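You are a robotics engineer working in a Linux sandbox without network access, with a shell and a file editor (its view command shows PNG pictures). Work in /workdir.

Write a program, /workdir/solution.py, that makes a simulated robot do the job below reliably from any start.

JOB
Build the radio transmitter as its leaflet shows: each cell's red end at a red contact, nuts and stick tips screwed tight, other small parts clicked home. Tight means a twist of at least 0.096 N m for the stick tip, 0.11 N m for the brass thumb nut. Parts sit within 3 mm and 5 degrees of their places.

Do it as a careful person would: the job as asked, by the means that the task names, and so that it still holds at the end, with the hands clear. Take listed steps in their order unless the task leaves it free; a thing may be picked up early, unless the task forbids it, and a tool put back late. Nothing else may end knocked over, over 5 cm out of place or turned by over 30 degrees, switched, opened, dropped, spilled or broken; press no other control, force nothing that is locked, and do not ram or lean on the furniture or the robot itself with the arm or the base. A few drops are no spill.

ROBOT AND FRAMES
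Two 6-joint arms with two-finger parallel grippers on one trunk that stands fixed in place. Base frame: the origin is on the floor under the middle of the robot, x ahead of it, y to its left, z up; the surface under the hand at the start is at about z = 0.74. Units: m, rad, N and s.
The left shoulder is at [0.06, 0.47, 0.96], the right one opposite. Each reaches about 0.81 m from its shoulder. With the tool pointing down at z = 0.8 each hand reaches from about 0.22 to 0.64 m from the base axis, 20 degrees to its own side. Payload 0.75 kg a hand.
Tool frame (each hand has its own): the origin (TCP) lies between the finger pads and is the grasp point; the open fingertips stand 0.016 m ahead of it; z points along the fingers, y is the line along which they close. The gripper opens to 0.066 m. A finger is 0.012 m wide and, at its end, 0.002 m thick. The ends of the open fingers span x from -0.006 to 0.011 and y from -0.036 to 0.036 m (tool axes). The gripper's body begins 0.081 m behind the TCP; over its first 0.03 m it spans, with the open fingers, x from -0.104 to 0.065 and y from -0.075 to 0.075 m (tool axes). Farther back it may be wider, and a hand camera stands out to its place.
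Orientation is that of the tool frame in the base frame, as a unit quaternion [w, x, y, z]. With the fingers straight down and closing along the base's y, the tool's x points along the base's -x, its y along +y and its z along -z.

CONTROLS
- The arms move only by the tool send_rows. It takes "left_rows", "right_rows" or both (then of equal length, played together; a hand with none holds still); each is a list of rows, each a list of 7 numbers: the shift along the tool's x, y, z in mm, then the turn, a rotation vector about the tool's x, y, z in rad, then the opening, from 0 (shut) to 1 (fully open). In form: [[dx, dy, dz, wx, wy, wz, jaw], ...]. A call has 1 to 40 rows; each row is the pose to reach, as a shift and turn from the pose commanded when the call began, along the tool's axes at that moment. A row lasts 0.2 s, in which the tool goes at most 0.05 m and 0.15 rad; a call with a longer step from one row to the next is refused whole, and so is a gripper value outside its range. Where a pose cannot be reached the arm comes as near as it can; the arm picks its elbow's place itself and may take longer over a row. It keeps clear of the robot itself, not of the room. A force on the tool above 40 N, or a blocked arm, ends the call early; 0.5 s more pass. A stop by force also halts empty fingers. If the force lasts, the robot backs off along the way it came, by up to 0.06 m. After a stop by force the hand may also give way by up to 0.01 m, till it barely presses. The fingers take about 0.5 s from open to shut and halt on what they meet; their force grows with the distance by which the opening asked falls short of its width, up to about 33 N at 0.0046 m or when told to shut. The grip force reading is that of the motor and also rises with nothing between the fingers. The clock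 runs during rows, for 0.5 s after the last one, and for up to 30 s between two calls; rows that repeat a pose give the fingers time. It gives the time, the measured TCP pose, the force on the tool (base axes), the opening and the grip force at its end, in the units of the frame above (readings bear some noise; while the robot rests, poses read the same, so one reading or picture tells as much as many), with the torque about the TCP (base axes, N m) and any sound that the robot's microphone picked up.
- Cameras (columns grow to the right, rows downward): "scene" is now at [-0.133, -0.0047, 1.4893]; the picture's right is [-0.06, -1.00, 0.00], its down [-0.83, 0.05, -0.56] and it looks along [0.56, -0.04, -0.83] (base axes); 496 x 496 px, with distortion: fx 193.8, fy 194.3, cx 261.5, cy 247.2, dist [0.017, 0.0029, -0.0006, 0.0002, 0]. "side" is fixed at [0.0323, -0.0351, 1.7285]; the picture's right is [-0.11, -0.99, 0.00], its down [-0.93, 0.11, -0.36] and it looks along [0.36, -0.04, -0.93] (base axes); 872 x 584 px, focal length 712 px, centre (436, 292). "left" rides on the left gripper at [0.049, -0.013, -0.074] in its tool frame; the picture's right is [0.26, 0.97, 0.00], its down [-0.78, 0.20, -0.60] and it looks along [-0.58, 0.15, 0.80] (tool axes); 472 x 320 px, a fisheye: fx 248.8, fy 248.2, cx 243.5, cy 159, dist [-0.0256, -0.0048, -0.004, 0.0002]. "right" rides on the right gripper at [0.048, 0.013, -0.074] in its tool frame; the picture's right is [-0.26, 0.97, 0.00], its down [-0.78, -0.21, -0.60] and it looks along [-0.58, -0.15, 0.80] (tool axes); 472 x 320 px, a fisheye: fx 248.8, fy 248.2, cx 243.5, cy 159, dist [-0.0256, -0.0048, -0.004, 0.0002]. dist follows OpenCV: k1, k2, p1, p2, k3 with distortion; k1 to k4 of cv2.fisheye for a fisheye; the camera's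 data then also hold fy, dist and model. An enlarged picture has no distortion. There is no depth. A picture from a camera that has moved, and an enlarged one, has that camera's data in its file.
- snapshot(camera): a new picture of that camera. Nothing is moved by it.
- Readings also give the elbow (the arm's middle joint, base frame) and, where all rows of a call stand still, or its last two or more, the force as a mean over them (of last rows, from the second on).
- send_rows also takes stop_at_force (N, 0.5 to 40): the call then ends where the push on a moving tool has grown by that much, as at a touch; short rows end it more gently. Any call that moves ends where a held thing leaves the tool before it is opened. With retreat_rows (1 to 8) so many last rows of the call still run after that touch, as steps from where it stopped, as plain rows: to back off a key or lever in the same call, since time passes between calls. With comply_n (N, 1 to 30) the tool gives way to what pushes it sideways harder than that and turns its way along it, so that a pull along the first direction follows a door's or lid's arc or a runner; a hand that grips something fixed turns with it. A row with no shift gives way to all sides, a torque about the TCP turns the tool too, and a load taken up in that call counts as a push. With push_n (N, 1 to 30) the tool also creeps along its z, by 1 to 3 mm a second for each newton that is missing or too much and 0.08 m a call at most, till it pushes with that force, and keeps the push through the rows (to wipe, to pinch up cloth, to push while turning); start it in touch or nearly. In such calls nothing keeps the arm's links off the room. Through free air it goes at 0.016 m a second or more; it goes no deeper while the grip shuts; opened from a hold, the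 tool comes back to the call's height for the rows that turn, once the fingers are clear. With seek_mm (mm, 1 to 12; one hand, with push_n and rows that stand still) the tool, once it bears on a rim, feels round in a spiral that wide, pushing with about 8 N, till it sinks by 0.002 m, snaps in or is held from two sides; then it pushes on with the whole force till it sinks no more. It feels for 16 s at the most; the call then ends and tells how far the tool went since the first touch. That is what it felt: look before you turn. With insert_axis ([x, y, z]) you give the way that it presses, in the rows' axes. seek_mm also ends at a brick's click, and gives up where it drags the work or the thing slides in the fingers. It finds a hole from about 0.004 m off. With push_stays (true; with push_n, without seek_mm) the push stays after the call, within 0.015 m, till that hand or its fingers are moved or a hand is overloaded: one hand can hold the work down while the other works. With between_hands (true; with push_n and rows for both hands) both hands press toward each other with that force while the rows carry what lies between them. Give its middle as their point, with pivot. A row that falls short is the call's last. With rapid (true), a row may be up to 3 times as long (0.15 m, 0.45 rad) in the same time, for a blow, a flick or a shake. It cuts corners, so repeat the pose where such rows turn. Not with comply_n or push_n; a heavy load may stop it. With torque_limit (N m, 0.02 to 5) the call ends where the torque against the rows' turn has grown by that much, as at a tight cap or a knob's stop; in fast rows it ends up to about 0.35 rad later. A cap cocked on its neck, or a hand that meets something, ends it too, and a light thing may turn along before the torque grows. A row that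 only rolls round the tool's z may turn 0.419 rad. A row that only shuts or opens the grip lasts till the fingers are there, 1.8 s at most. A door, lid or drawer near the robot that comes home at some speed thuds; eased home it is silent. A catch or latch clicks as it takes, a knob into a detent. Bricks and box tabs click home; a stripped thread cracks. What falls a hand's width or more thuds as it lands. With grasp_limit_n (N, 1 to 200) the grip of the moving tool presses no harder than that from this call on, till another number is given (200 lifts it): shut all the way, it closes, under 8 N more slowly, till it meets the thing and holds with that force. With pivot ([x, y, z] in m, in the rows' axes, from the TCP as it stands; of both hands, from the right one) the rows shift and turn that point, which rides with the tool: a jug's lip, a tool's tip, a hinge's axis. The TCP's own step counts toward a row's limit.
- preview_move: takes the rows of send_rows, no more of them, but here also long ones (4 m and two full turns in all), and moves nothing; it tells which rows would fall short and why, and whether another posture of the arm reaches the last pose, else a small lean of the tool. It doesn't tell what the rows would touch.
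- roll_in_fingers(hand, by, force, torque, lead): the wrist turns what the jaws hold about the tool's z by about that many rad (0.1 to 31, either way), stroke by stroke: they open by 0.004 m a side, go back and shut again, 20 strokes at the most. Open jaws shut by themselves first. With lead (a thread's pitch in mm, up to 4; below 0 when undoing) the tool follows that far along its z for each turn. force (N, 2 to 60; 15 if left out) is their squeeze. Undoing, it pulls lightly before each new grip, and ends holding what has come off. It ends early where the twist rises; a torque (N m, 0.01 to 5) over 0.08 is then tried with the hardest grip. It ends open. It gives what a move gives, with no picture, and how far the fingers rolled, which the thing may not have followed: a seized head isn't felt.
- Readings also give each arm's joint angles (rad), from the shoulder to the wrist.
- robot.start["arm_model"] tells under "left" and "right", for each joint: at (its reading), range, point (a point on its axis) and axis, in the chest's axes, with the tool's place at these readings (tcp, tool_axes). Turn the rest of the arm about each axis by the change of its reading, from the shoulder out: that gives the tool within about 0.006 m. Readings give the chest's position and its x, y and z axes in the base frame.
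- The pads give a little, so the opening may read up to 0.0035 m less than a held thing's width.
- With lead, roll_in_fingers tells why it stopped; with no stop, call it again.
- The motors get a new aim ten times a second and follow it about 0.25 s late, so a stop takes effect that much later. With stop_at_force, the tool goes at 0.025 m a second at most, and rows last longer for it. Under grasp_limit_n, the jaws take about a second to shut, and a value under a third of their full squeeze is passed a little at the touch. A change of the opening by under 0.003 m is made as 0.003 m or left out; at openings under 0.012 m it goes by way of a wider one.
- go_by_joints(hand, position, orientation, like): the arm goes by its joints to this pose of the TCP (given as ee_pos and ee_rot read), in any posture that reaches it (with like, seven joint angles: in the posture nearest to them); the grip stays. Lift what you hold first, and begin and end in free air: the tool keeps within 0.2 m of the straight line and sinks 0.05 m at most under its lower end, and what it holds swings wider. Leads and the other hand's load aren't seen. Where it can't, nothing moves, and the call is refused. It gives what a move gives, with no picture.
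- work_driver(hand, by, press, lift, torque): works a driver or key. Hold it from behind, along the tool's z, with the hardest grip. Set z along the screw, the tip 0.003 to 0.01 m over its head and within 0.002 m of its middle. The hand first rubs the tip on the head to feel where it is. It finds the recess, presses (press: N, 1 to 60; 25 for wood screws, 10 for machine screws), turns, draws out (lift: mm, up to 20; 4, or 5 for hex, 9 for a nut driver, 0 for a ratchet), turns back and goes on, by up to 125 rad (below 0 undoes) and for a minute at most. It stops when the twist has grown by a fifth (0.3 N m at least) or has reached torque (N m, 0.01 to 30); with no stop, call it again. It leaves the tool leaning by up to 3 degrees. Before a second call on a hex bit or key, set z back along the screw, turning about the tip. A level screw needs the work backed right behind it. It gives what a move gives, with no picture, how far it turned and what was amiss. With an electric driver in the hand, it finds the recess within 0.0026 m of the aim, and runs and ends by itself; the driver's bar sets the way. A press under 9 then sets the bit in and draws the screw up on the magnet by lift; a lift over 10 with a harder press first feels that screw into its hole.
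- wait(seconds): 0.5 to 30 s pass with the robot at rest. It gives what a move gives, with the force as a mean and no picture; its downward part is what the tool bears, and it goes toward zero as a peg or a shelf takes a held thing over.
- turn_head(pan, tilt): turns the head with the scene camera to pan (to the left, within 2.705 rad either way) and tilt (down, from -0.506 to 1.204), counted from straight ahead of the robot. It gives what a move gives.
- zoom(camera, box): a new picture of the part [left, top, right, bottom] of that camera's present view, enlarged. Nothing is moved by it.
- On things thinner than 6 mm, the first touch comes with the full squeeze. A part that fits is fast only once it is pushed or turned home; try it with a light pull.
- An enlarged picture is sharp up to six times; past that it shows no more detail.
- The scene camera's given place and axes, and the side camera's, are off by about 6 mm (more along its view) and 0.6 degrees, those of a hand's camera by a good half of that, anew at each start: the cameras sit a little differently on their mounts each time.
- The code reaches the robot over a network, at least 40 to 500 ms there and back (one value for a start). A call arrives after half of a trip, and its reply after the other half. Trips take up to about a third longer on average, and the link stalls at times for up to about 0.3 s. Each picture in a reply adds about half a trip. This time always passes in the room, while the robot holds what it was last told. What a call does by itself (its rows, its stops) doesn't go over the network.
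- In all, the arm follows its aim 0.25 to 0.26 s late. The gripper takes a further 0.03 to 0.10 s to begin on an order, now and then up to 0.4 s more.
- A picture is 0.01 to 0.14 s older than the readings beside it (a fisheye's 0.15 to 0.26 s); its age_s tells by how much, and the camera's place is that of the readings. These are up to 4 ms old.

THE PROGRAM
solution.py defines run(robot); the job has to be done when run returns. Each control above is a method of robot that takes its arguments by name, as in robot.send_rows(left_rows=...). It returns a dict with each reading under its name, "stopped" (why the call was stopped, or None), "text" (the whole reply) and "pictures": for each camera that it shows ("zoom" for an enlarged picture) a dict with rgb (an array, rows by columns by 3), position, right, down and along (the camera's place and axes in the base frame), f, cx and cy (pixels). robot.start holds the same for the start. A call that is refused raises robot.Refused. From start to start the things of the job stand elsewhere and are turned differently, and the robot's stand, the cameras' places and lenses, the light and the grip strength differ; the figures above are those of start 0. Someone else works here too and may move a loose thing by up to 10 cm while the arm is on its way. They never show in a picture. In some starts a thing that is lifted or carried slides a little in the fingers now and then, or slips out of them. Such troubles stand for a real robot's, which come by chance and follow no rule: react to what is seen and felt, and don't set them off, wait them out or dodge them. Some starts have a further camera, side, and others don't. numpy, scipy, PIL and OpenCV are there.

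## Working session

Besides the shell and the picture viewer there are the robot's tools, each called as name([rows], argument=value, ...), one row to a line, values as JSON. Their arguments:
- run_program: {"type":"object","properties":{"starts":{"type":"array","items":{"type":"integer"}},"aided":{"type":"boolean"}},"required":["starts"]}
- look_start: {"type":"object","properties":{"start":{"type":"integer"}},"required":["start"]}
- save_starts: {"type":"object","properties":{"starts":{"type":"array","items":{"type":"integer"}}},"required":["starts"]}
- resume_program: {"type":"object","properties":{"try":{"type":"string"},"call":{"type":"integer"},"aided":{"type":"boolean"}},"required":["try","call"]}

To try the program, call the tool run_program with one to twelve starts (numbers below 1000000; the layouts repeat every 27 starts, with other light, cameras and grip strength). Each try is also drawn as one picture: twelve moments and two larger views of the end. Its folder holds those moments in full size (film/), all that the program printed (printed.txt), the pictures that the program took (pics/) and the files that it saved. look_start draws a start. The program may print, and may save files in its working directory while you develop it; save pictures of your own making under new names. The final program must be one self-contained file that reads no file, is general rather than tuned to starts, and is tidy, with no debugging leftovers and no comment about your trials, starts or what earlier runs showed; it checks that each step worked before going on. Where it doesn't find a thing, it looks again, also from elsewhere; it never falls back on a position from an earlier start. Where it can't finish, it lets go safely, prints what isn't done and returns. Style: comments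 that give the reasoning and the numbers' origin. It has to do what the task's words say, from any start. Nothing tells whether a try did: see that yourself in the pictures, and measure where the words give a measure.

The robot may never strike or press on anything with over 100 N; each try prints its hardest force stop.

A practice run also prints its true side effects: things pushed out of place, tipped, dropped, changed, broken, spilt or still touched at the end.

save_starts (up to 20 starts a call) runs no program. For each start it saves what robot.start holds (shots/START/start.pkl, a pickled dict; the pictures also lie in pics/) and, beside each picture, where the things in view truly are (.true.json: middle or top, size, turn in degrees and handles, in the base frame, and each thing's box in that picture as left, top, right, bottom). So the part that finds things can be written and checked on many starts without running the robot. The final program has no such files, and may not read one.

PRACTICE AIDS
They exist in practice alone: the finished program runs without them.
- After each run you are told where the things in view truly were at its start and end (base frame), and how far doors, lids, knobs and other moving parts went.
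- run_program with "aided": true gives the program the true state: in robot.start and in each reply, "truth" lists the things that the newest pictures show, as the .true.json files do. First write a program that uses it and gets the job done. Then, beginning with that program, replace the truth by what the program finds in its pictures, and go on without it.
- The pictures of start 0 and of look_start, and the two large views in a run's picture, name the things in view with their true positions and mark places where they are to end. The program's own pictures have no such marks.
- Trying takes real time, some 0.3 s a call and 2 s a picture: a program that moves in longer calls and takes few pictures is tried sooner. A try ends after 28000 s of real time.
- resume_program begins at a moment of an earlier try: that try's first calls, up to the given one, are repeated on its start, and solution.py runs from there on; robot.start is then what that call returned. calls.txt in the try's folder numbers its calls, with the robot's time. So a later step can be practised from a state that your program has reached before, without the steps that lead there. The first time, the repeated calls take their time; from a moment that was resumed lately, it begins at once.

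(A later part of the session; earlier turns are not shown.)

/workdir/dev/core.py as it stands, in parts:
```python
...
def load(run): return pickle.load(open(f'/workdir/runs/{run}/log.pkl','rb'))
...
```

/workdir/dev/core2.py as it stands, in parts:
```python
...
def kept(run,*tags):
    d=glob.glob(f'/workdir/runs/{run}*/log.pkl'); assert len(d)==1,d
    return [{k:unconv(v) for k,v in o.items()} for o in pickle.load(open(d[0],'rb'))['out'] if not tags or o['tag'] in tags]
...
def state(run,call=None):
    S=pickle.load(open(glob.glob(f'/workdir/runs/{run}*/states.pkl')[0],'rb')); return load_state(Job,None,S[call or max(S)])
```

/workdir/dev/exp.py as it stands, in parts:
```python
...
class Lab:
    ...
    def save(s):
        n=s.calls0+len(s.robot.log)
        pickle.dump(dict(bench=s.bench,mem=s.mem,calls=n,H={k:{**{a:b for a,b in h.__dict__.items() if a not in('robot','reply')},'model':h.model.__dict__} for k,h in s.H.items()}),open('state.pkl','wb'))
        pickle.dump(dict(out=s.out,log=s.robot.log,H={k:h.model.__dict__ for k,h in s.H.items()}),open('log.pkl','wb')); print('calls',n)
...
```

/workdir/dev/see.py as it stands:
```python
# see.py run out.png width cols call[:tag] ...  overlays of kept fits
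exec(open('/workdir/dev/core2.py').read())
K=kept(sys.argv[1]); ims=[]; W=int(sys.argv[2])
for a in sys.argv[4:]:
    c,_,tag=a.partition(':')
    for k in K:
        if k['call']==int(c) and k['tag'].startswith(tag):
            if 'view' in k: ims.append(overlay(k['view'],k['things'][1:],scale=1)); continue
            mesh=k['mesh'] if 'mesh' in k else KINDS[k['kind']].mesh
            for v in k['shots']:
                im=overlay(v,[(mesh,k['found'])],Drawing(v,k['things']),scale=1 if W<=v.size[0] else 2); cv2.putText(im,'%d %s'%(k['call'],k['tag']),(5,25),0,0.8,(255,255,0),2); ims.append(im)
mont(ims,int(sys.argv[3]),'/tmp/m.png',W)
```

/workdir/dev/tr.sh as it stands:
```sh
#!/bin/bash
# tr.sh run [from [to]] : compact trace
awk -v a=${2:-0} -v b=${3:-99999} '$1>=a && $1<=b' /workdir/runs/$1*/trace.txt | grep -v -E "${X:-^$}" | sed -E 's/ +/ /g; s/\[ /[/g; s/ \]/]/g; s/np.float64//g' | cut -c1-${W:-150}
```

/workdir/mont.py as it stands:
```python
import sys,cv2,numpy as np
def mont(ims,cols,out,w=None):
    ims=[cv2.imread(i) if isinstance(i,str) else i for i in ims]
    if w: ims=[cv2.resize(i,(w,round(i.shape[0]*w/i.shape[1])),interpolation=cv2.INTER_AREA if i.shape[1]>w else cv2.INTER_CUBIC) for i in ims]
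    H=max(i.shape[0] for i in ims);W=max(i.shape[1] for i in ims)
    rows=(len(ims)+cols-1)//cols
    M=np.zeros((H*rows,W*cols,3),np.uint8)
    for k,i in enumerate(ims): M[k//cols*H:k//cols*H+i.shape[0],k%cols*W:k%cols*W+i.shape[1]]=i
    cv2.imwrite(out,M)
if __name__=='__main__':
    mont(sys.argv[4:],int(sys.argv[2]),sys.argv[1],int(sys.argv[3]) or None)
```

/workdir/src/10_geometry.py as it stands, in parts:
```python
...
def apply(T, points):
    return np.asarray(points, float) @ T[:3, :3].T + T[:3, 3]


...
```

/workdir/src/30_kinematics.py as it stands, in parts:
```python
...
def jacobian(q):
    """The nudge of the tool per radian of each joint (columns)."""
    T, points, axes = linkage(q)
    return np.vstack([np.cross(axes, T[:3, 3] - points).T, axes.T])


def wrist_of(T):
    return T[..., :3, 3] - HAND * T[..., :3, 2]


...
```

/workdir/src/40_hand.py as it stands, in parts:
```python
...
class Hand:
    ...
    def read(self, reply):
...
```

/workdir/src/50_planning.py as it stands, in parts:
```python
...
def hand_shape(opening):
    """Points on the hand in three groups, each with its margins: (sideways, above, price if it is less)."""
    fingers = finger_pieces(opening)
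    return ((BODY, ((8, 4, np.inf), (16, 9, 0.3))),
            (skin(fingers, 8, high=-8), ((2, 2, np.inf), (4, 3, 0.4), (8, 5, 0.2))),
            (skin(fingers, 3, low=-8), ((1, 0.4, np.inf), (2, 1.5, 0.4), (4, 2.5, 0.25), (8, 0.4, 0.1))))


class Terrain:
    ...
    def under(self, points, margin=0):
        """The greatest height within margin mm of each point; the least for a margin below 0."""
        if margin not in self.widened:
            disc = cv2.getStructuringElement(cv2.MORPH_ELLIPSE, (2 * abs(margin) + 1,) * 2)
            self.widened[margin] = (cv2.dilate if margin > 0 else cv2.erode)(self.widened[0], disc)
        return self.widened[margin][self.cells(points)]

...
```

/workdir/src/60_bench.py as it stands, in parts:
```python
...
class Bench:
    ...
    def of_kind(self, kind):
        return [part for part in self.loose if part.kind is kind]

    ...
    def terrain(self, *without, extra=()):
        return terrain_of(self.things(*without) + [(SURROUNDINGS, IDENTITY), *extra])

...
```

```bash
cd /workdir && cat > /tmp/g3.py <<'E'
import json,glob,numpy as np
seen=set()
for d in sorted(glob.glob('shots/*'),key=lambda p:int(p.split('/')[-1])):
    s=int(d.split('/')[-1])
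    if s%27 in seen: continue
    seen.add(s%27)
    f=glob.glob(d+'/pics/*scene*.true.json') or glob.glob(d+'/**/*scene*.true.json',recursive=True)
    T=json.load(open(f[0])); T=T['things'] if isinstance(T,dict) and 'things' in T else T
    o=np.array([485,-20,748.])+[*{3:(100,0),21:(50,-50),24:(50,-50),26:(0,-50)}.get(s%27,(0,0)),0]
    out=[]
    for t in T:
        p=t.get('middle')
        if p is None: continue
        p=np.array(p)*1000-o
        if p[0]>60 and abs(p[1])<300 and p[0]<150 and 'cover' not in t['name']: out.append((t['name'],p.round().astype(int).tolist(),t.get('turn',t.get('turn_deg'))))
    print(s%27,s,out)
E
python3 /tmp/g3.py
```

```text
0 0 []
1 1 []
2 2 []
3 3 []
4 4 []
5 5 []
6 6 []
7 7 []
8 8 []
9 9 []
10 10 []
11 11 []
12 12 []
13 13 []
14 14 []
15 15 []
16 16 []
17 17 []
18 18 []
19 19 []
20 20 []
21 21 []
22 22 []
23 23 []
24 24 []
25 25 []
26 26 []
```

```bash
cd /workdir && ls shots/7 shots/7/pics; python3 -c "
import json,glob
T=json.load(open(glob.glob('shots/7/pics/*scene*.true.json')[0])); print(str(T)[:700])"; sed -n 1,60p dev/t_plan.py
```

```text
shots/7:
pics
start.pkl

shots/7/pics:
000_left.json
000_left.png
000_left.true.json
000_right.json
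000_right.png
000_right.true.json
000_scene.json
000_scene.png
000_scene.true.json
000_side.json
000_side.png
000_side.true.json
{'time_s': 0.0, 'things': [{'name': 'stick unit', 'centre': [0.446, -0.166, 0.776], 'size': [0.046, 0.046, 0.057], 'yaw': -11.0, 'tilt': 0, 'foot_top_z': [0.748, 0.805], 'box': [273, 241, 286, 255]}, {'name': 'stick unit', 'centre': [0.588, -0.276, 0.776], 'size': [0.046, 0.046, 0.057], 'yaw': -91.0, 'tilt': 0, 'foot_top_z': [0.748, 0.805], 'box': [292, 212, 305, 226]}, {'name': 'transmitter cover', 'centre': [0.51, 0.185, 0.773], 'size': [0.19, 0.132, 0.05], 'yaw': 0.0, 'tilt': 0, 'foot_top_z': [0.748, 0.798], 'box': [167, 223, 207, 269]}, {'name': 'lithium cell', 'centre': [0.306, 0.119, 0.757], 'size': [0.065, 0.018, 0.018], 'yaw': -107.0, 'tilt': 0, 'foot_top_z': [0.748, 0.766], 'box': [
# offline planner walk-through on stored panoramas
exec(open('/workdir/dev/core2.py').read())
trace.quiet=('stock','sharpened','options','stroke','case prices')
def scenes():
    f='/workdir/dev/scenes.pkl'; D=pickle.load(open(f,'rb')) if os.path.exists(f) else {}
    for d in sorted(glob.glob('/workdir/runs/0*_start*/log.pkl')):
        r=d.split('/')[-2]; s=int(r.split('start')[1])%27
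        if s in D or int(r[:3])<26: continue
        o=kept(r,'overview')
        if not o: continue
        B=Bench.__new__(Bench); B.case=IDENTITY; B.fitted=[]; B.loose=[]; B.refuted=[]; B.take_stock(o[0]['view'])
        D[s]=[(p.kind.name,p.T) for p in B.loose]; pickle.dump(D,open(f,'wb'))
    return D
class H:
    def __init__(s,side,o): s.side=side; s.model=Calibration(side,pose(SHOULDERS[side]-o))
class Sim(Job):
    def __init__(s,lay,parts,case=IDENTITY):
        s.hands=[H(k,origin_of(lay)) for k in SHOULDERS]; s.rng=np.random.default_rng(0); s.case=case; s.fitted=[]; s.refuted=[]
        s.loose=[Part(KINDS[n],T) for n,T in parts]; s.txt=''
    def overview(s): pass
    def search(s,kind): raise Trouble('unseen')
    def carry(s,part,plan):
        price,hand,T,G,w=plan.best_grip(part.T,s.terrain(part),s.rng)
        s.txt+=' %s%s%.1f'%(part.kind.name.split()[-1][:3] if plan.least==np.inf else '',hand.side[0].upper(),price)
        if not np.isfinite(price): raise Trouble('no way')
        pr,T,seat=plan.best_release(Hold(hand,part.kind,G,w,None),G)
        if seat: s.txt+='/%d°'%np.degrees(np.arccos(-(T@G)[2,2]))
        elif 0.5<T[2,2]<0.99: T=pose(T[:3,3]*(1,1,0),swing(T[:3,2],EZ)@T[:3,:3])
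        part.T=T
        return part,hand,seat
    def finish(s,part,hand,seat):
        if part.kind.twist:
            h,G,poses=s.best_stroke(part); s.txt+=' str%d/%d°'%(len(poses),np.degrees(np.arccos(-G[2,2])))
        s.loose.remove(part); s.fitted.append(Part(part.kind,seat)); return True
    def go(s):
        for kind in LEAFLET:
            s.txt+=' |'+kind.name.split()[-1][:3]
            for _ in range(5):
                if s.missing(kind):
                    try: s.fit_one(kind)
                    except Trouble as e:
                        s.txt+=' !!'+str(e)[:12]; seat=s.free_seats(kind)[0]; s.fitted.append(Part(kind,seat))
                        if s.of_kind(kind): s.loose.remove(max(s.of_kind(kind),key=lambda p:hardship(s.hands,s.terrain(p),p.kind,p.T)))
        return s.txt
trace.mark=lambda *a:None
if __name__=='__main__':
    D=scenes()
    for lay in [int(a) for a in sys.argv[1:]] or sorted(D):
        t0=time.time(); print(lay,Sim(lay,D[lay]).go(),'%.0fs'%(time.time()-t0),flush=True)
```

```bash
cd /workdir && sed -i "s/t.get('middle')/t.get('centre')/; s/t.get('turn',t.get('turn_deg'))/t.get('yaw'),t.get('tilt')/" /tmp/g3.py && python3 /tmp/g3.py | grep -v '\[\]$'; cat src/60_bench.py
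```

```text
0 0 [('stick unit', [81, -192, 28], -177.0, 0), ('trim knob', [99, 66, 8], 93.0, 0), ('radio module', [102, -84, 12], -40.0, 90)]
1 1 [('stick unit', [110, -50, 28], -98.0, 0), ('stick unit', [107, -268, 28], -64.0, 0), ('trim knob', [109, -117, 8], -74.0, 0), ('trim knob', [86, -200, 8], -157.0, 0)]
3 3 [('stick unit', [95, -165, 28], -85.0, 0), ('stick unit', [95, -247, 28], -94.0, 0)]
4 4 [('stick unit', [107, -129, 28], 18.0, 0), ('stick unit', [95, -247, 28], -94.0, 0), ('radio module', [102, 46, 12], -72.0, 90)]
5 5 [('stick unit', [108, -274, 28], 115.0, 0)]
6 6 [('stick unit', [110, -87, 28], 72.0, 0), ('stick unit', [108, -164, 28], -71.0, 0), ('trim knob', [110, -252, 8], -178.0, 0)]
7 7 [('stick unit', [103, -256, 28], -91.0, 0), ('display module', [97, 11, 9], 91.0, 0)]
8 8 [('stick unit', [111, -95, 28], 168.0, 0), ('stick unit', [122, -274, 28], -76.0, 0), ('trim knob', [63, -249, 8], -33.0, 0)]
9 9 [('stick unit', [132, -263, 28], -28.0, 0), ('trim knob', [118, -150, 8], 102.0, 0)]
10 10 [('stick unit', [104, -257, 28], 54.0, 0)]
11 11 [('stick unit', [61, -151, 28], 146.0, 0), ('stick unit', [129, -255, 28], -90.0, 0)]
12 12 [('display module', [115, 95, 9], 25.0, 0)]
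13 13 [('stick unit', [71, -142, 28], -93.0, 0), ('display module', [107, 30, 9], 155.0, 0)]
14 14 [('stick unit', [111, -69, 28], -86.0, 0), ('stick unit', [95, -247, 28], -94.0, 0), ('radio module', [87, -146, 12], 33.0, 90)]
15 15 [('stick unit', [113, -109, 28], -91.0, 0), ('stick unit', [95, -247, 28], -94.0, 0), ('trim knob', [113, -161, 8], 122.0, 0)]
16 16 [('stick unit', [109, -132, 28], -118.0, 0), ('stick unit', [66, -239, 28], -103.0, 0), ('display module', [102, -2, 9], -14.0, 0)]
17 17 [('stick unit', [66, -181, 28], 123.0, 0), ('stick unit', [110, -89, 28], -70.0, 0)]
18 18 [('trim knob', [102, -25, 8], 81.0, 0)]
19 19 [('stick unit', [95, -165, 28], -85.0, 0), ('trim knob', [111, 67, 8], 96.0, 0)]
21 21 [('stick unit', [136, -258, 28], -69.0, 0), ('radio module', [97, -28, 12], 85.0, 90)]
22 22 [('stick unit', [95, -165, 28], -85.0, 0), ('stick unit', [89, -266, 28], 134.0, 0)]
24 24 [('stick unit', [73, -136, 28], 98.0, 0), ('stick unit', [135, -270, 28], 46.0, 0)]
25 25 [('stick unit', [116, -229, 28], 174.0, 0), ('radio module', [114, -45, 12], 161.0, 90)]
# ----------------------------------------------------------------------------------------------
# The bench: what is known to be where, how it is looked at, and how the arms get about over it.
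# ----------------------------------------------------------------------------------------------

BOARD_TOP = 748.0       # the table's height, as given, and the board's thickness
# Over the table's ends, in front of the shoulders, the arms hide nothing from the head camera.
PARKED = {side: inverse(pose((275, -s * 30, 50), np.diag([-1.0, 1, -1]))) for side, s in (('left', 1), ('right', -1))}
SIGHT = unit([0, -0.3, 1])      # a hand camera looks at things in its picture's upper half, clear of the fingers
IDENTITY = np.eye(4)


@dataclass(eq=False)
class Part:
    kind: Kind
    T: np.ndarray
    fast: bool = False      # whether it has clicked, or been screwed tight

    @property
    def middle(self):
        return apply(self.T, self.kind.middle)


class Bench:
    def __init__(self, robot):
        self.robot, self.rng = robot, np.random.default_rng(0)
        self.hands = [Hand(robot, side) for side in SHOULDERS]
        self.case, self.fitted, self.loose = IDENTITY, [], []       # fitted parts have poses in the case's frame
        self.head = IDENTITY                                        # from the head camera's told pose to its true one
        self.refuted = []                                           # parts that a closer look did not bear out

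    # ---- what is known ----

    def assembly(self):
        return Mesh(CASE.pieces + [piece.moved(part.T) for part in self.fitted for piece in part.kind.pieces])

    def place_case(self, T):
        """Note the case's pose as a camera has it; it does stand flat on the board."""
        self.case = pose(T[:3, 3] * (1, 1, 0), about_z(np.arctan2(T[1, 0], T[0, 0])))

    def things(self, *without):
        return ([(BOARD, IDENTITY), (CASE, self.case)] + [(part.kind.mesh, self.case @ part.T) for part in self.fitted]
                + [(part.kind.mesh, part.T) for part in self.loose if part not in without])

    def of_kind(self, kind):
        return [part for part in self.loose if part.kind is kind]

    def missing(self, kind):
        return len(kind.seats) - sum(part.kind is kind for part in self.fitted)

    def terrain(self, *without, extra=()):
        return terrain_of(self.things(*without) + [(SURROUNDINGS, IDENTITY), *extra])

    def ground(self):
        """What a loose part can rest on."""
        return terrain_of(self.things()[:2 + len(self.fitted)])

    # ---- getting about ----

    def travel(self, hand, goal, load=None):
        """Straight up as far as is needed, across by the joints, and straight down. load: a held part's corners."""
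        terrain = self.terrain()
        points = np.vstack([points[::2] for points, _ in hand_shape(round(hand.width))] + ([] if load is None else [load]))
        for level in (0, 70, 100, 130, 170, 210, 260):
            ends = [self.raised(hand, T, level) for T in (hand.T, goal)]
            first, last = (hand.model.joints(T) for T in ends)
            path = np.linspace(first, last, int(np.abs(last - first).max() / 0.04) + 2)
            # The arm trails its aim and cuts corners by about a centimetre.
            crowded = terrain.crowding(np.array([hand.model.tool(q) for q in path]), [(points, [(16, 14, 1)])]).any()
            if not crowded and clear_of_trunk(path).all():
                break
        if ends[0][2, 3] > hand.T[2, 3] + 1:
            hand.move(ends[0], 0.6)
        if hand.astray:
            hand.jump(hand.aim)
        hand.follow([last])
        if ends[1][2, 3] > goal[2, 3] + 1:
            hand.move(goal, 0.6)
        trace('travel', hand.side, level, gap(goal, hand.T)[:3])

    @staticmethod
    def raised(hand, T, level):
        """T lifted to a level, and drawn towards the shoulder if it would be out of reach there."""
        if level <= T[2, 3]:
            return T
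        T = shifted(T, (level - T[2, 3]) * EZ)
        wrist = wrist_of(T) - hand.model.base[:3, 3]
        return shifted(T, -unit(wrist * (1, 1, 0)) * 1.1 * max(np.linalg.norm(wrist) - MAX_REACH - 5, 0))

    def park(self, but=None):
        for hand in self.hands:
            if hand is not but and np.abs(hand.aim - PARKED[hand.side]).max() > 0.001:
                self.travel(hand, hand.model.tool(PARKED[hand.side]))
                hand.jump(PARKED[hand.side])
                hand.set_jaws(JAW_OPEN)

    def go_to_view(self, hand, terrain, point, size, before=(), nearest=170, least_slant=28, margin=22):
        """Bring the camera to where it sees a thing of this radius well, from another side than the views before."""
        n, rng = 2500, self.rng
        slant = rng.uniform(0, 50 * DEG, n)
        towards = about_z(rng.uniform(0, 2 * np.pi, n)) @ about_y(slant)
        eyes = point + rng.uniform(nearest, nearest + 70, n)[:, None] * towards[..., 2]
        tools = pose(eyes, towards @ about_z(rng.uniform(0, 2 * np.pi, n)) @ swing(SIGHT, -EZ)) @ inv(hand.model.mount)
        # From straight above the hand would shade the thing, and its top would glare.
        price = awkwardness(hand, tools) + 2 * ramp(slant, least_slant * DEG, (least_slant - 25) * DEG)
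        price += np.linalg.norm(eyes - point, axis=1) / 200 + np.where(np.isinf(awkwardness(hand, pose(-20 * EX) @ tools)), 3, 0)
        for view in before:
            price += 1.5 * ramp(towards[..., 2] @ unit(view.T[:3, 3] - point), np.cos(60 * DEG), 1)
            price += 0.2 * (tools[:, :3, :3] @ hand.model.mount[:3, 0]) @ view.T[:3, 0] / len(before)
        some = np.flatnonzero(np.isfinite(price))
        for offset in size * np.array([EX, -EX, EY, -EY]) / 2:
            line = point + offset + np.arange(size, nearest, 3)[:, None] * towards[some, None, :, 2]
            behind_trunk = (apply(inv(hand.model.base), line)[..., [0, 2]] < TRUNK_EDGE + 10).all(-1)
            price[some] += 0.8 * ((terrain.under(line) > line[..., 2]) | behind_trunk).any(1)
        points = np.vstack([points[::4] for points, _ in hand_shape(round(JAW_OPEN))])
        price[some] += terrain.crowding(tools[some], [(points, [(margin, margin, np.inf)])])
        if not np.isfinite(price.min()):
            raise Trouble(f'the {hand.side} camera cannot get a view')
        self.park(but=hand)
        self.travel(hand, tools[price.argmin()])
        hand.rest(2)

    def shot(self, hand, point, span, without=None):
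        view = hand.look(point, span)
        return Shot(view, Drawing(view, self.things(without) + [(fingers(hand.width), hand.T)]))

    # ---- the head camera ----

    def zoom_on(self, lens, xs, ys):
        """An enlarged picture of a patch of the bench; lens is any picture taken from the head's present place."""
        pixels = view_of(lens, self.head @ camera_pose(lens)).project(list(itertools.product(xs, ys, (0, 60))))
        size = np.array(lens['rgb'].shape[1::-1])
        half = np.clip(np.ptp(pixels, axis=0).max() / 2, size[0] / 12, size.min() / 2)
        middle = np.clip((pixels.min(0) + pixels.max(0)) / 2, half, size - half)
        picture = self.robot.zoom(camera='scene', box=[float(v) for v in (*(middle - half), *(middle + half))])['pictures']['zoom']
        return view_of(picture, self.head @ camera_pose(picture))

    def panorama(self):
        tiles = [self.zoom_on(self.lens, (-260, 180), (y - 135, y + 135)) for y in (-230, 0, 230)]
        return mosaic(tiles, np.array([-60.0, 0, 0]), (1100, 560))

    def find_board(self):
        """Sets the bench frame from the dark case on the grey board, and places the head camera by their edges."""
        for hand in self.hands:
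            hand.jump(PARKED[hand.side])
        mesh, self.case, self.loose = Mesh(BOARD.pieces + CASE.pieces), IDENTITY, []
        for pan, tilt in ((0, 0.95), (0, 0.8), (0.3, 0.95), (-0.3, 0.95)):
            self.robot.turn_head(pan=pan, tilt=tilt)
            self.lens = self.robot.snapshot(camera='scene')['pictures']['scene']
            self.head = pose((0, 0, -BOARD_TOP))
            view = self.zoom_on(self.lens, (100, 850), (-550, 550))
            self.head = inv(match_from_above(view, mesh)) @ self.head
            view = self.panorama()
            told = inv(self.head) @ view.T
            for doubt in (spread([12, 12, 8], 1.5), spread(2, 0.3)):
                fit = align([view], mesh, IDENTITY, doubt)
                view.T = inv(fit.T) @ view.T
            trace('board', fit.match, fit.count)
            if fit.match > 0.45:
                self.head = view.T @ inv(told)
                # The board is level and at a known height, whatever the head's told pose makes of it.
                origin = apply(inv(self.head), np.zeros(3))
                origin += (origin - told[:3, 3]) * (BOARD_TOP - origin[2]) / (origin[2] - told[2, 3])
                return pose(origin, about_z(-np.arctan2(self.head[1, 0], self.head[0, 0])))
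        raise Trouble('the board and the case are not to be seen')

    # ---- calibration ----

    def calibrate(self, hand):
        """Measure the arm on the case from many sides; till then it may be 2 cm from where it reads."""
        mesh, views, middle = Mesh(BOARD.pieces + CASE.pieces), [], np.array([0, 0, 15.0])
        for attempt in range(20):
            known = len(hand.model.sightings)
            # Every third view takes in the holders too, which steadies the arm's figures far from the case.
            aside = np.array([-100, 110 if hand.side == 'left' else -110, 0]) * (known % 3 == 2)
            self.go_to_view(hand, self.terrain(), middle + aside, 60, views, 195, 15, 50 if known < 2 else 30)
            view = hand.look(middle + 0.6 * aside, 330 if aside.any() else 240)
            doubt = hand.model.camera_doubt(hand.q)
            for shape, cov, seek in ((CASE, doubt, True), (mesh, spread(3, 1), False)):
                others = [(part.kind.mesh, part.T) for part in self.loose] + [(BOARD, IDENTITY)] * seek
                backdrop = Drawing(view, others + [(fingers(hand.width), view.T @ inv(hand.model.mount))])
                fit = place_camera(view, shape, cov, backdrop, seek)
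                view.T = fit.T
            trace('calib', hand.side, fit.match, fit.count, gap(hand.T @ hand.model.mount, fit.T)[:3])
            if fit.match > 0.55:
                hand.model.learn(hand.q, fit.T, fit.cov)
                views.append(view)
            if len(views) == 10:
                return
        raise Trouble(f'the {hand.side} camera does not make out the case')

    # ---- finding loose parts ----

    def overview(self):
        """With the arms aside, find the case and all loose parts anew in the head camera."""
        self.park()
        view, mesh = self.panorama(), self.assembly()
        backdrop = Drawing(view, [(BOARD, IDENTITY)])
        fit = align([view], mesh, self.case, spread([3, 3, 0.3], [0.1, 0.1, 2]), [backdrop])
        if fit.match < 0.45:
            found = align([view], mesh, match_from_above(view, mesh, 40), spread([8, 8, 0.3], [0.1, 0.1, 4]), [backdrop])
            fit = max(fit, found, key=lambda f: f.match)
        trace('overview case', fit.match, gap(self.case, fit.T))
        if np.abs(apply(fit.T, CASE.points) - apply(self.case, CASE.points)).max() > 3 and fit.match > 0.45:
            self.place_case(fit.T)
        self.take_stock(view)
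        trace.keep('overview', view=view, things=self.things())

    def take_stock(self, view, kinds=(COVER, CELL, RADIO, DISPLAY, STICK, AERIAL, KNOB, NUT, TIP), extra=()):
        """Bring the list of loose parts up to date from one view; large parts first, as they hide small ones."""
        ground, before = self.ground(), self.loose
        self.loose = [part for part in before if part.kind not in kinds]
        shot = Shot(view, Drawing(view, self.things() + list(extra)))
        for kind in kinds:
            wanted = self.missing(kind)
            # A part that is merely hidden scores nothing either way, and stays on the list.
            found = [(merit_of(kind, [shot], ground, part.T) + 0.75, part) for part in before if part.kind is kind]
            if sum(score > 1.15 for score, _ in found) < wanted:
                trials = [(spot, None) for spot in colour_spots(view, shot.maps, shot.backdrop, ground, kind)[:wanted + 3]]
                for spot, guess in trials + [(apply(AERIAL_HOLDER, kind.middle), AERIAL_HOLDER)] * (kind is AERIAL):
                    poses = colour_poses(kind, [shot.evidence(kind, spot)], ground, spot, guess)
                    if merit_of(kind, [shot], ground, poses[0]) > 0.05:
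                        score, T = max((sharpened(kind, [shot], ground, T) for T in poses), key=lambda f: f[0])
                        # From the head, an aerial in its holder has the outline of one that lies behind it.
                        found.append((score + 0.4 * (guess is not None and score > 0.6), Part(kind, T)))
            trace('stock', kind.name, [(round(float(m), 2), p.middle.round().tolist()) for m, p in found])
            found = [(score - 0.3 * sum(p.kind is kind and np.linalg.norm(p.middle - part.middle) < 10 for p in self.refuted), part)
                     for score, part in found]
            kept = []
            for score, part in sorted(found, key=lambda f: -f[0]):
                if score > 0.6 and len(kept) < wanted and all(np.linalg.norm(part.middle - p.middle) > kind.radius for p in kept):
                    kept.append(part)
            self.loose += kept
            shot.backdrop = Drawing(view, [(kind.mesh, part.T) for part in kept], shot.backdrop)

    def search(self, kind):
        """Look over the board with the hand cameras, first where the case hides things from the head."""
        for x, y in ((100, 70), (100, 210), (-30, 210), (-170, 210), (-150, 70), (0, 50), (-30, 320)):
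            for hand, point in zip(self.hands, np.array([(x, y, 5.0), (x, -y, 5.0)])):
                with contextlib.suppress(Trouble):
                    self.go_to_view(hand, self.terrain(), point, 40, nearest=210, least_slant=10)
                    view = hand.look(point, 280)
                    self.take_stock(view, [kind], [(fingers(hand.width), hand.T)])
                    trace.keep('search', view=view, things=self.things())
                if self.of_kind(kind):
                    return
        self.refuted = []
        raise Trouble(f'no {kind.name} is to be seen')

    def measure(self, part, hand):
        """Sets the part's exact pose from two to four sides with a hand camera."""
        kind, ground, terrain, shots = part.kind, self.ground(), self.terrain(part), []
        for count in range(1, 5):
            self.go_to_view(hand, terrain, part.middle, min(kind.radius, 30), [s.view for s in shots], 165 + 0.4 * kind.radius)
            shots.append(self.shot(hand, part.middle, 2 * kind.radius + 55, part))
            if count > 1:
                T, score, lead = pose_from(kind, shots, ground, part.T)
                trace.keep('measure', kind=kind.name, shots=shots, T=part.T, found=T, things=self.things(part), side=hand.side)
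                trace('measure', kind.name, count, score, lead, apply(T, kind.middle), T[:3, 2])
                if score > 0.6:
                    part.T = T
                if score > (1.1, 0.9, 0.7)[count - 2] and lead >= (0.25, 0.12, 0)[count - 2]:
                    return
                if score < 0.35:
                    break
        self.loose.remove(part)
        self.refuted.append(part)
        raise Trouble(f'the {kind.name} is not where it seemed to be')


@functools.cache
def fingers_at(opening):
    return Mesh(finger_pieces(opening))


def fingers(opening):
    return fingers_at(round(opening * 2) / 2)


def match_from_above(view, mesh, turn=12):
    """The rough pose of a large thing lying on the level z = 0, by its light and dark, within turn degrees."""
    def from_above(image, middle, half, yaw=0.0):
        steps = [np.arange(-h, h + 1, 4.0) for h in half]
        points = np.stack([*np.meshgrid(*steps, indexing='ij'), np.zeros((len(steps[0]), len(steps[1])))], -1)
        return tone(sample(image, view.project(apply(pose(middle, about_z(yaw)), points))))

    middle, half = view.on_level(view.centre, 0), 4 * np.ceil(np.abs(mesh.points[:, :2]).max(0) / 4 + 4)
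    template = from_above(cv2.GaussianBlur(Drawing(view, [(mesh, pose(middle))]).rgb, (0, 0), 1.5), middle, half)
    found = []
    for yaw in np.arange(-turn, turn + 1, 2) * DEG:
        scores = cv2.matchTemplate(from_above(cv2.GaussianBlur(view.smooth, (0, 0), 1.5), middle, half + 200, yaw),
                                   template, cv2.TM_CCOEFF_NORMED)
        offset = 4.0 * np.array(np.unravel_index(scores.argmax(), scores.shape)) - 200
        found.append((scores.max(), pose(middle, about_z(yaw)) @ pose((*offset, 0))))
    trace('from above', max(f[0] for f in found))
    return max(found, key=lambda f: f[0])[1]
```

```bash
cd /workdir && X=. W=170 dev/tr.sh 040_start124 560 580; cat src/40_hand.py | sed -n 120,325p
```

```text
                information += rate.T @ weight @ rate
                pull += rate.T @ weight @ miss
            self.cov = np.linalg.inv(information)
            self.x = self.x + self.cov @ pull


class Hand:
    def __init__(self, robot, side):
        self.robot, self.side = robot, side
        self.lens = robot.start['pictures'][side]
        self.model = Calibration(side, pose(SHOULDERS[side]))
        self.clicked = False                # whether a click was heard since this was last cleared
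        self.read(robot.start)
        self.aim = self.q.copy()            # the joint angles last commanded, as far as known
        self.astray = True                  # whether the aim is only guessed, as after a stop
        self.opening = self.width
        self.way = np.zeros(6)              # each joint's last direction, 0 where it is not known

    # ---- readings ----

    def read(self, reply):
        side = self.side
        coarse = np.delete(reply[side + '_joint angles'], 2) * JOINT_SIGNS[side]
        w, x, y, z = reply[side + '_ee_rot']
        told = pose(1000 * np.array(reply[side + '_ee_pos']) - SHOULDERS[side],
                    Rotation.from_quat([x, y, z, w]).as_matrix())
        # Joint and tool readings are rounded differently; together they are finer than either.
        weight = np.r_[np.full(3, 1 / 0.2), np.full(3, 1 / 0.0008)]
        self.q = coarse + np.linalg.lstsq(np.vstack([jacobian(coarse) * weight[:, None], np.eye(6) / 0.0006]),
                                          np.r_[gap(forward(coarse), told) * weight, np.zeros(6)], rcond=None)[0]
        self.width = 1000 * reply[side + '_gripper_width']
        self.force = np.array(reply.get(side + '_mean force', reply[side + '_contact_force']))
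        self.torque = np.array(reply[side + '_ft_torque'])
        self.clicked = self.clicked or any(sound in reply['text'] for sound in ('snap', 'click'))
        self.reply = reply
        trace.heard(reply)

    def call(self, name, **arguments):
        try:
            reply = getattr(self.robot, name)(**arguments)
        except self.robot.Refused as refusal:
            raise Trouble(f'the {self.side} arm refused: {refusal}') from None
        self.read(reply)
        return reply

    @property
    def T(self):
        return self.model.tool(self.q)

    # ---- moving ----

    def play(self, aims, openings=None, **options):
        """Send one row for each of these joint aims."""
        openings = [self.opening] * len(aims) if openings is None else openings
        reply = None
        while aims:
            rows, origin = [], inv(forward(self.aim))
            for q, opening in zip(aims[:40], openings):
                M = origin @ forward(q)
                turn = rotvec(M[:3, :3])
                if rows and np.linalg.norm(turn) > 2.0:
                    break
                rows.append([float(v) for v in (*M[:3, 3], *turn, np.clip(opening / JAW_OPEN, 0, 1))])
            reply = self.call('send_rows', **{self.side + '_rows': rows}, **options)
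            self.aim, self.opening = aims[len(rows) - 1], openings[len(rows) - 1]
            aims, openings = aims[len(rows):], openings[len(rows):]
            if reply['stopped'] or 'out of reach' in reply['text']:
                self.aim, self.astray = self.q - lag(self.q, 0), True
                raise Trouble(f'the {self.side} arm was stopped: {reply["stopped"] or "out of reach"}')
        return reply

    def line(self, T, pace=1.0):
        """Joint angles along the straight line from here to T, 40 mm and 0.12 rad apart at full pace."""
        start = self.T
        g = gap(start, T)
        n = int(max(np.linalg.norm(g[:3]) / 40, np.linalg.norm(g[3:]) / 0.12) / pace) + 1
        return [self.model.joints(nudged(start, g * k / n)) for k in range(1, n + 1)]

    def follow(self, path, load=None, hold=1, **options):
        """Lead the joints along a path, aiming past each point by what sag and friction will take.

        load is a force (N, bench axes) that the fingertips are to exert on top of that.
        """
        aims, before, last, way = [], self.q, self.q, self.way
        for q in path:
            way, last = np.clip((q - last) / 0.002, -1, 1), q
            aims.append(q - lag(q, way) + (0 if load is None else self.strain(q, load)))
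        rows = []
        for aim in aims:
            rows += self.steps_to(aim, rows[-1] if rows else None)
        reply = self.play(rows + rows[-1:] * hold, **options)
        self.way = np.sign(way) * (np.abs(self.q - before) > 0.01)
        return reply

    def move(self, T, pace=1.0, **options):
        return self.follow(self.line(T, pace), **options)

    def inch(self, T, point, sink=0.0, **options):
        """One fine step that brings a point of the tool over where it lies at pose T, and sink mm lower.

        Turret and wrist take the sideways error. The shoulder's friction is worth a centimetre, so it
        is never asked to turn back, and the elbow hardly moves the tool outwards when the arm is long.
        """
        here = self.T
        miss = np.r_[0.8 * (apply(T, point) - apply(here, point))[:2], -sink, 0, 0, 0]
        rate = jacobian(self.q)
        rate[:3] -= skew(here[:3, :3] @ point) @ rate[3:]
        weight = np.r_[4, 4, 2, np.full(3, 1 / 0.03)]
        rate, ease = rate * weight[:, None], np.array([0.05, 0.05 if sink else 0.001, 0.004, 0.004, 0.02, 0.004])
        step = np.linalg.solve(rate.T @ rate + np.diag(ease ** -2), rate.T @ (miss * weight))
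        aim = self.aim + step
        # The turret stays put till its aim is about 0.003 rad ahead, on either side.
        if abs(step[0]) < 0.0006:
            aim[0] = self.aim[0]
        elif np.sign(step[0]) * (self.aim[0] - self.q[0]) < 0.002:
            aim[0] = self.q[0] + step[0] + 0.002 * np.sign(step[0])
        return self.play(self.steps_to(aim, pace=0.25) + [aim], **options)

    def settle(self, T, point, height, tolerance):
        """Come down till a point of the tool is height mm over its place at T, and within tolerance sideways."""
        self.move(shifted(T, (height + 7) * EZ), 0.3)
        for step in range(16):
            miss = apply(self.T, point) - apply(T, point) - height * EZ
            # Every step lets the arm creep down a little, so there is no use in going on for long.
            if miss[2] < 1 and (np.hypot(*miss[:2]) < tolerance or step > 8 or miss[2] < -1) or self.bears:
                break
            self.inch(T, point, min(miss[2] - 0.5, 2.5) if miss[2] >= 1 else 0)
        trace('settled', step, miss, self.force[2])
        return miss

    @property
    def bears(self):
        """Whether the tool rests on something; friction alone shows as up to 2.5 N on the way down."""
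        return self.force[2] > 4

    def strain(self, q, force):
        """How far the aim must lie beyond the joints for the pads to exert a force."""
        arm = forward(q)[:3, :3] @ PAD
        return jacobian(q).T @ np.r_[force, np.cross(arm, force)] / 1000 / STIFFNESS

    def relax(self):
        """Aim at where the joints are, so that the hand neither presses nor springs when it lets go."""
        aim = self.q - lag(self.q, 0)
        self.way = np.zeros(6)
        return self.play(self.steps_to(aim, pace=0.3) + [aim])

    def steps_to(self, aim, start=None, pace=1.0):
        """Joint aims along the straight line to aim, each within a row's limits (50 mm, 0.15 rad)."""
        start = self.aim if start is None else start
        n = 1
        while True:
            aims = [start + (aim - start) * k / n for k in range(n + 1)]
            poses = [forward(q) for q in aims]
            gaps = np.array([gap(a, b) for a, b in zip(poses, poses[1:])])
            need = max(np.linalg.norm(gaps[:, :3], axis=1).max() / 40, np.linalg.norm(gaps[:, 3:], axis=1).max() / 0.13,
                       np.abs(aim - start).max() / n / 0.15) / pace
            if need <= 1:
                return aims[1:]
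            n = max(n + 1, int(n * need))

    def jump(self, q):
        """Go to a posture by the joints; this also makes the commanded pose known again."""
        goal = forward(q)
        x, y, z, w = Rotation.from_matrix(goal[:3, :3]).as_quat()
        self.call('go_by_joints', hand=self.side, position=[float(v) for v in (goal[:3, 3] + SHOULDERS[self.side]) / 1000],
                  orientation=[float(v) for v in (w, x, y, z)],
                  like=[float(v) for v in np.insert(q * JOINT_SIGNS[self.side], 2, 0)])
        self.aim, self.way, self.astray = q, np.zeros(6), False

    def rest(self, rows=1):
        return self.play([self.aim] * rows)

    def set_jaws(self, opening, rows=2, **options):
        return self.play([self.aim] * rows, [opening] * rows, **options)

    # ---- looking ----

    def look(self, point, span):
        """An enlarged picture about span mm wide around a point; the camera is placed as the model has it."""
        lens = self.lens
        ray = apply(inv(self.T @ self.model.mount), point)
        off_axis = np.arctan2(np.hypot(*ray[:2]), ray[2])
        radius = off_axis * (1 + sum(k * off_axis ** (2 * i + 2) for i, k in enumerate(lens['dist'])))
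        middle = np.array([lens['cx'], lens['cy']]) + lens['f'] * radius * unit(ray[:2])
        size = np.array(lens['rgb'].shape[1::-1])
        half = np.clip(lens['f'] * np.arctan(span / 2 / np.linalg.norm(ray)), size[0] / 12, size[1] / 2)
        middle = np.clip(middle, half, size - half)
        picture = self.robot.zoom(camera=self.side,
                                  box=[float(v) for v in (*(middle - half), *(middle + half))])['pictures']['zoom']
        # The joints creep a little after a move, which the picture's own reading tells.
        told = shifted(camera_pose(picture), -SHOULDERS[self.side]) @ inv(MOUNTS[self.side])
        weight = np.r_[np.full(3, 1 / 0.3), np.full(3, 1 / 0.0008)]
        self.q = self.q + np.linalg.lstsq(np.vstack([jacobian(self.q) * weight[:, None], np.eye(6) / 0.001]),
                                          np.r_[gap(forward(self.q), told) * weight, np.zeros(6)], rcond=None)[0]
        # More than about 5 px to the mm shows only the knurls and bevels that the shapes leave out.
        return view_of(picture, self.T @ self.model.mount).shrunk(min(5 * np.linalg.norm(ray) / picture['f'], 1))


def place_camera(view, mesh, cov, backdrop=None, seek=True):
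    """Correct the view's camera pose (with covariance cov) by fixed things; gives the fit and the new covariance."""
    # Moving the camera one way is moving the things the other way, about the bench's origin.
    carry = np.eye(6)
    carry[:3, 3:] = skew(view.T[:3, 3])
    fit = align([view], mesh, np.eye(4), carry @ cov @ carry.T, [backdrop], seek=seek)
    back = np.linalg.inv(carry)
    return Fit(inv(fit.T) @ view.T, back @ fit.cov @ back.T, fit.match, fit.count)
```

```bash
cd /workdir && awk '$1>=560 && $1<=590' runs/040_start124/trace.txt | cut -c1-200; awk '$1>=816 && $1<=840' runs/040_start124/trace.txt | cut -c1-200; python3 dev/see.py 040_start124 420 3 570 571 572 573 574 575 2>&1 | tail -2; sed -n 572,580p runs/040_start124/calls.txt | cut -c1-160
```

```text
 560 overview case 0.80 [ 0.5   0.07  0.01  0.   -0.   -0.  ]
 560 == state display 468s
 560 options [(4.4, [102, -2, 9], 0, 0)]
 568 measure display 2 1.31 1.31 [101.44  -2.2    9.07] [0. 0. 1.]
 568 grip 4.48 right [ 98.87 -12.74  24.01] [ 0.14  0.59 -0.79] 41.60
 574 last look display 0.98 499 0.49 [ 0.78 -0.05 -0.17] [-0.33 -0.42 -0.07]
 579 settled 4 [0.54 0.98 5.61] 6.00
 579 !! TROUBLE Trouble the fingers are held up above the display @ approach:78 < take:90 < carry:124 < fit_one:190
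 588 overview case 0.81 [ 0.33 -0.06  0.02  0.   -0.   -0.  ]
 588 == state display 494s
 588 options [(inf, [102, -2, 9], 0, 0)]
 816 overview case 0.78 [-0.12 -0.38  0.02  0.   -0.   -0.01]
 816 == state display 661s
 816 options [(inf, [96, 14, 12], 0, 0)]
 825 measure display 2 1.14 0.80 [97.97 13.9   8.24] [-0.16  0.6   0.78]
 825 grip 5.72 left [91.4  24.85 23.78] [ 0.16 -0.6  -0.78] 23.60
 833 last look display 0.73 464 0.40 [ 0.04 -0.43  0.11] [-0.87  0.38 -0.28]
 837 settled 3 [ 2.45 -0.55  5.79] 4.30
 837 !! TROUBLE Trouble the fingers are held up above the display @ approach:78 < take:90 < carry:124 < fit_one:190
572 881.4 s send_rows
573 882.4 s send_rows
574 882.5 s zoom
575 883.9 s send_rows
576 884.9 s send_rows
577 886.0 s send_rows
578 887.0 s send_rows
579 888.2 s send_rows
580 889.3 s wait
```

```bash
cd /workdir && cat > /tmp/g4.py <<'E'
exec(open('/workdir/dev/core2.py').read())
L=pickle.load(open('runs/040_start124/log.pkl','rb'))['log']
print(type(L[0]), len(L))
J=state('040_start124',560); d=J.of_kind(DISPLAY)[0]; h=J.hands[1]; ter=J.terrain(d)
for c in list(range(574,580)):
    e=L[c-1]; r=e[-1] if isinstance(e,(tuple,list)) else e
    r=r.get('reply',r)
    if 'right_ee_pos' not in r: continue
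    h.read({**r,'text':''}); T=h.T
    cl=[]
    for pts,m in hand_shape(round(h.width)):
        W=apply(T,pts); k=(W[:,2]-ter.under(W,1)); cl.append((k.min().round(1),W[k.argmin()].round(),pts[k.argmin()].round()))
    print(c,T[:3,3].round(1),h.force,h.width,round(np.linalg.norm(wrist_of(inv(h.model.base)@T))),h.q.round(2)); print('    ',cl)
E
python3 /tmp/g4.py
```

```text
<class 'dict'> 884
```

```bash
cd /workdir && sed -n '/class Spy/,/^def /p' dev/core.py | head -30; python3 - <<'E'
import pickle
L=pickle.load(open('/workdir/runs/040_start124/log.pkl','rb'))['log'] if 0 else None
E
```

```text
class Spy:
    """robot wrapper that logs"""
    def __init__(s,robot): s.robot=robot; s.start=robot.start; s.Refused=robot.Refused; s.log=[]; s.truth=robot.start.get('truth')
    def __getattr__(s,name):
        def f(**k):
            r=getattr(s.robot,name)(**k); s.log.append(dict(name=name,k=k,r={a:b for a,b in r.items() if a!='pictures'}))
            if r.get('truth'): s.truth=r['truth']
            return r
        return f
def tool_R(yaw,tilt=0,roll=0): return about_z(yaw*DEG)@about_y(-tilt*DEG)@rot([roll*DEG,0,0])@np.diag([-1.,1,-1])
```

```bash
cd /workdir && sed -i "s/r=r.get('reply',r)/r=r['r']/" /tmp/g4.py && python3 /tmp/g4.py
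```

```text
<class 'dict'> 884
575 [ 99.7 -11.7  32.3] [-3.1 -1.7  1.1] 55.9 589 [0.57 1.18 0.66 0.58 0.88 2.15]
     [(np.float64(32.9), array([  34., -131.,   33.]), array([-104.,  -35.,  -81.])), (np.float64(9.9), array([ 51., -48.,  60.]), array([-20., -38., -51.])), (np.float64(17.4), array([61., -8., 29.]), array([ -7., -38.,  -1.]))]
576 [ 99.6 -12.   30. ] [-7.1 -3.4  2.6] 56.2 589 [0.57 1.18 0.66 0.58 0.88 2.15]
     [(np.float64(30.9), array([  34., -132.,   31.]), array([-104.,  -35.,  -81.])), (np.float64(7.8), array([ 51., -48.,  58.]), array([-20., -38., -51.])), (np.float64(15.1), array([61., -9., 27.]), array([ -7., -38.,  -1.]))]
577 [100.  -11.5  30. ] [-1.  -0.3  3. ] 55.9 589 [0.57 1.18 0.66 0.58 0.87 2.15]
     [(np.float64(30.6), array([  35., -131.,   31.]), array([-104.,  -35.,  -81.])), (np.float64(7.5), array([ 51., -48.,  58.]), array([-20., -38., -51.])), (np.float64(15.0), array([61., -8., 26.]), array([ -7., -38.,  -1.]))]
578 [ 99.9 -11.5  29.9] [-2.5 -0.7  3.2] 55.9 589 [0.57 1.18 0.66 0.58 0.88 2.15]
     [(np.float64(30.6), array([  34., -131.,   31.]), array([-104.,  -35.,  -81.])), (np.float64(7.6), array([ 51., -47.,  58.]), array([-20., -38., -51.])), (np.float64(15.1), array([61., -8., 26.]), array([ -7., -38.,  -1.]))]
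579 [ 99.9 -11.7  29.7] [-4.6 -2.4  6. ] 55.9 589 [0.57 1.18 0.66 0.58 0.88 2.15]
     [(np.float64(30.4), array([  34., -131.,   30.]), array([-104.,  -35.,  -81.])), (np.float64(7.6), array([ 51., -47.,  58.]), array([-20., -38., -51.])), (np.float64(15.1), array([61., -8., 26.]), array([ -7., -38.,  -1.]))]
```

```bash
cd /workdir && sed -n 1,119p src/40_hand.py | sed -n 1,75p; cat >> /tmp/g4.py <<'E'
print()
for c in list(range(575,580)):
    e=L[c-1]; r=e['r']; h.read({**r,'text':''}); print(c,np.array(e['k']['right_rows'][-1]).round(3),h.q.round(4),(jacobian(h.q).T@np.r_[h.force/1000,h.torque]).round(2))
E
python3 /tmp/g4.py | tail -5
```

```text
# ----------------------------------------------------------------------------------------------
# One arm with its gripper and camera. All poses here are true poses in the bench frame.
# ----------------------------------------------------------------------------------------------

# The hand cameras' nominal places in the tool frame, from the robot's description.
MOUNTS = {side: pose([48.64, s * 12.88, -74.1],
                     np.c_[[-s * 0.2561, 0.9666, 0], [-0.7756, -s * 0.2056, -0.5967], [-0.5769, -s * 0.1527, 0.8024]])
          for side, s in (('left', -1), ('right', 1))}
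JAW_OPEN = 66.0
PAD = np.array([3.5, 0, 9])                         # middle of the fingers' ends, in the tool frame
STIFFNESS = np.array([65, 270, 230, 45, 130, 9.0])    # N m / rad, measured with the hand held fast


class Trouble(Exception):
    """Something did not go as it should; the step is begun again with a fresh look."""


def orthonormal(R):
    u, _, v = np.linalg.svd(R)
    return u @ v


def camera_pose(picture):
    return pose(1000 * np.array(picture['position']),
                orthonormal(np.c_[picture['right'], picture['down'], picture['along']]))


def view_of(picture, T):
    # The pictures count pixels from the corner of the first one, numpy from its middle.
    return View(picture['rgb'], picture['f'], picture['cx'] - 0.5, picture['cy'] - 0.5, T)


def weight_torques(q):
    """Rough torque (N m) of the arm's own weight on each joint; only its trend with posture matters."""
    T, points, axes = linkage(q)
    masses = ((1.2, points[2] / 2, 1), (1.0, (points[2] + points[4]) / 2, 2), (0.5, points[4], 3),
              (0.9, T[:3, 3] - 110 * T[:3, 2], 5))
    moments = np.array([sum(m * (c - points[j]) for m, c, last in masses if last >= j) for j in range(6)])
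    return -9.81e-3 * (moments[:, 1] * axes[:, 0] - moments[:, 0] * axes[:, 1])


def sag_and_friction(q):
    """How far weight pulls each joint past its aim, and how far friction can hold it back (rad).

    The shares are fitted to free moves; the shoulder's friction grows with its load.
    """
    give = weight_torques(q) / STIFFNESS
    return (give * [0, 0.48, 0.27, 0.4, 0.7, 0],
            np.array([0.0028, 0.001 + 0.3 * abs(give[1]), 0.007, 0.0025, 0.0035, 0.0025]))


def lag(q, way):
    """Where the joints rest, counted from their aim, after moving in these directions."""
    sag, friction = sag_and_friction(q)
    return sag - way * friction


class Calibration:
    """Where an arm and its camera truly are for given joint readings, learnt from its own pictures.

    The unknowns x: an offset for each joint (0-5), how far shoulder, elbow and wrist bend under the
    arm's weight (6-8), a nudge of the shoulder (9-14) and one of the camera on its mount (15-20).
    """

    def __init__(self, side, shoulder):
        self.shoulder, self.nominal_mount = shoulder, MOUNTS[side]
        self.doubt = np.r_[np.array([2, 1.5, 1.5, 3, 3, 3]) * DEG, np.array([0.1, 0.2, 0.3]) * DEG,
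                           [12, 12, 4], np.array([0.1, 0.1, 0.7]) * DEG, [4, 4, 4], np.full(3, 0.4 * DEG)]
        self.x, self.cov = np.zeros(21), np.diag(self.doubt ** 2)
        self.sightings = []

    @property
    def base(self):
        return nudged(self.shoulder, self.x[9:15])

575 [-6.79  2.02 10.88 -0.01 -0.   -0.01  0.85] [0.57 1.18 0.66 0.58 0.88 2.15] [ 0.52 -0.07  0.48  0.07  0.65 -0.  ]
576 [-2.79  1.31  0.94 -0.   -0.    0.    0.85] [0.57 1.18 0.66 0.58 0.88 2.15] [ 1.26 -0.35  0.89  0.19  1.26  0.05]
577 [-1.84 -0.15  1.73  0.   -0.    0.    0.85] [0.57 1.18 0.66 0.58 0.87 2.15] [ 0.3  -1.67 -0.71  0.2   0.17  0.04]
578 [-2.29 -0.15  1.36  0.   -0.    0.    0.85] [0.57 1.18 0.66 0.58 0.88 2.15] [ 0.68 -1.64 -0.54  0.3   0.33  0.07]
579 [-2.33 -0.01  1.33  0.   -0.    0.    0.85] [0.57 1.18 0.66 0.58 0.88 2.15] [ 0.71 -2.93 -0.83  0.42  0.72  0.11]
```

```bash
cd /workdir && cat > /tmp/g5.py <<'E'
exec(open('/workdir/dev/core2.py').read())
import PIL.Image
K=[o for o in kept('040_start124','last look','measure','overview') if 555<o['call']<590]
ims=[]
for o in K:
    for v in (o.get('shots') or [o['view']]):
        im=v.rgb
        if o['tag']=='overview': im=im[:, im.shape[1]//2-250:im.shape[1]//2+250]
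        ims.append(cv2.resize(np.asarray(im).astype(np.uint8),(420,420)))
print([(o['tag'],o['call']) for o in K])
PIL.Image.fromarray(np.hstack(ims[:4])).save('/tmp/m.png')
E
python3 /tmp/g5.py
```

```text
[('overview', 560), ('measure', 568), ('last look', 574), ('overview', 588)]
```

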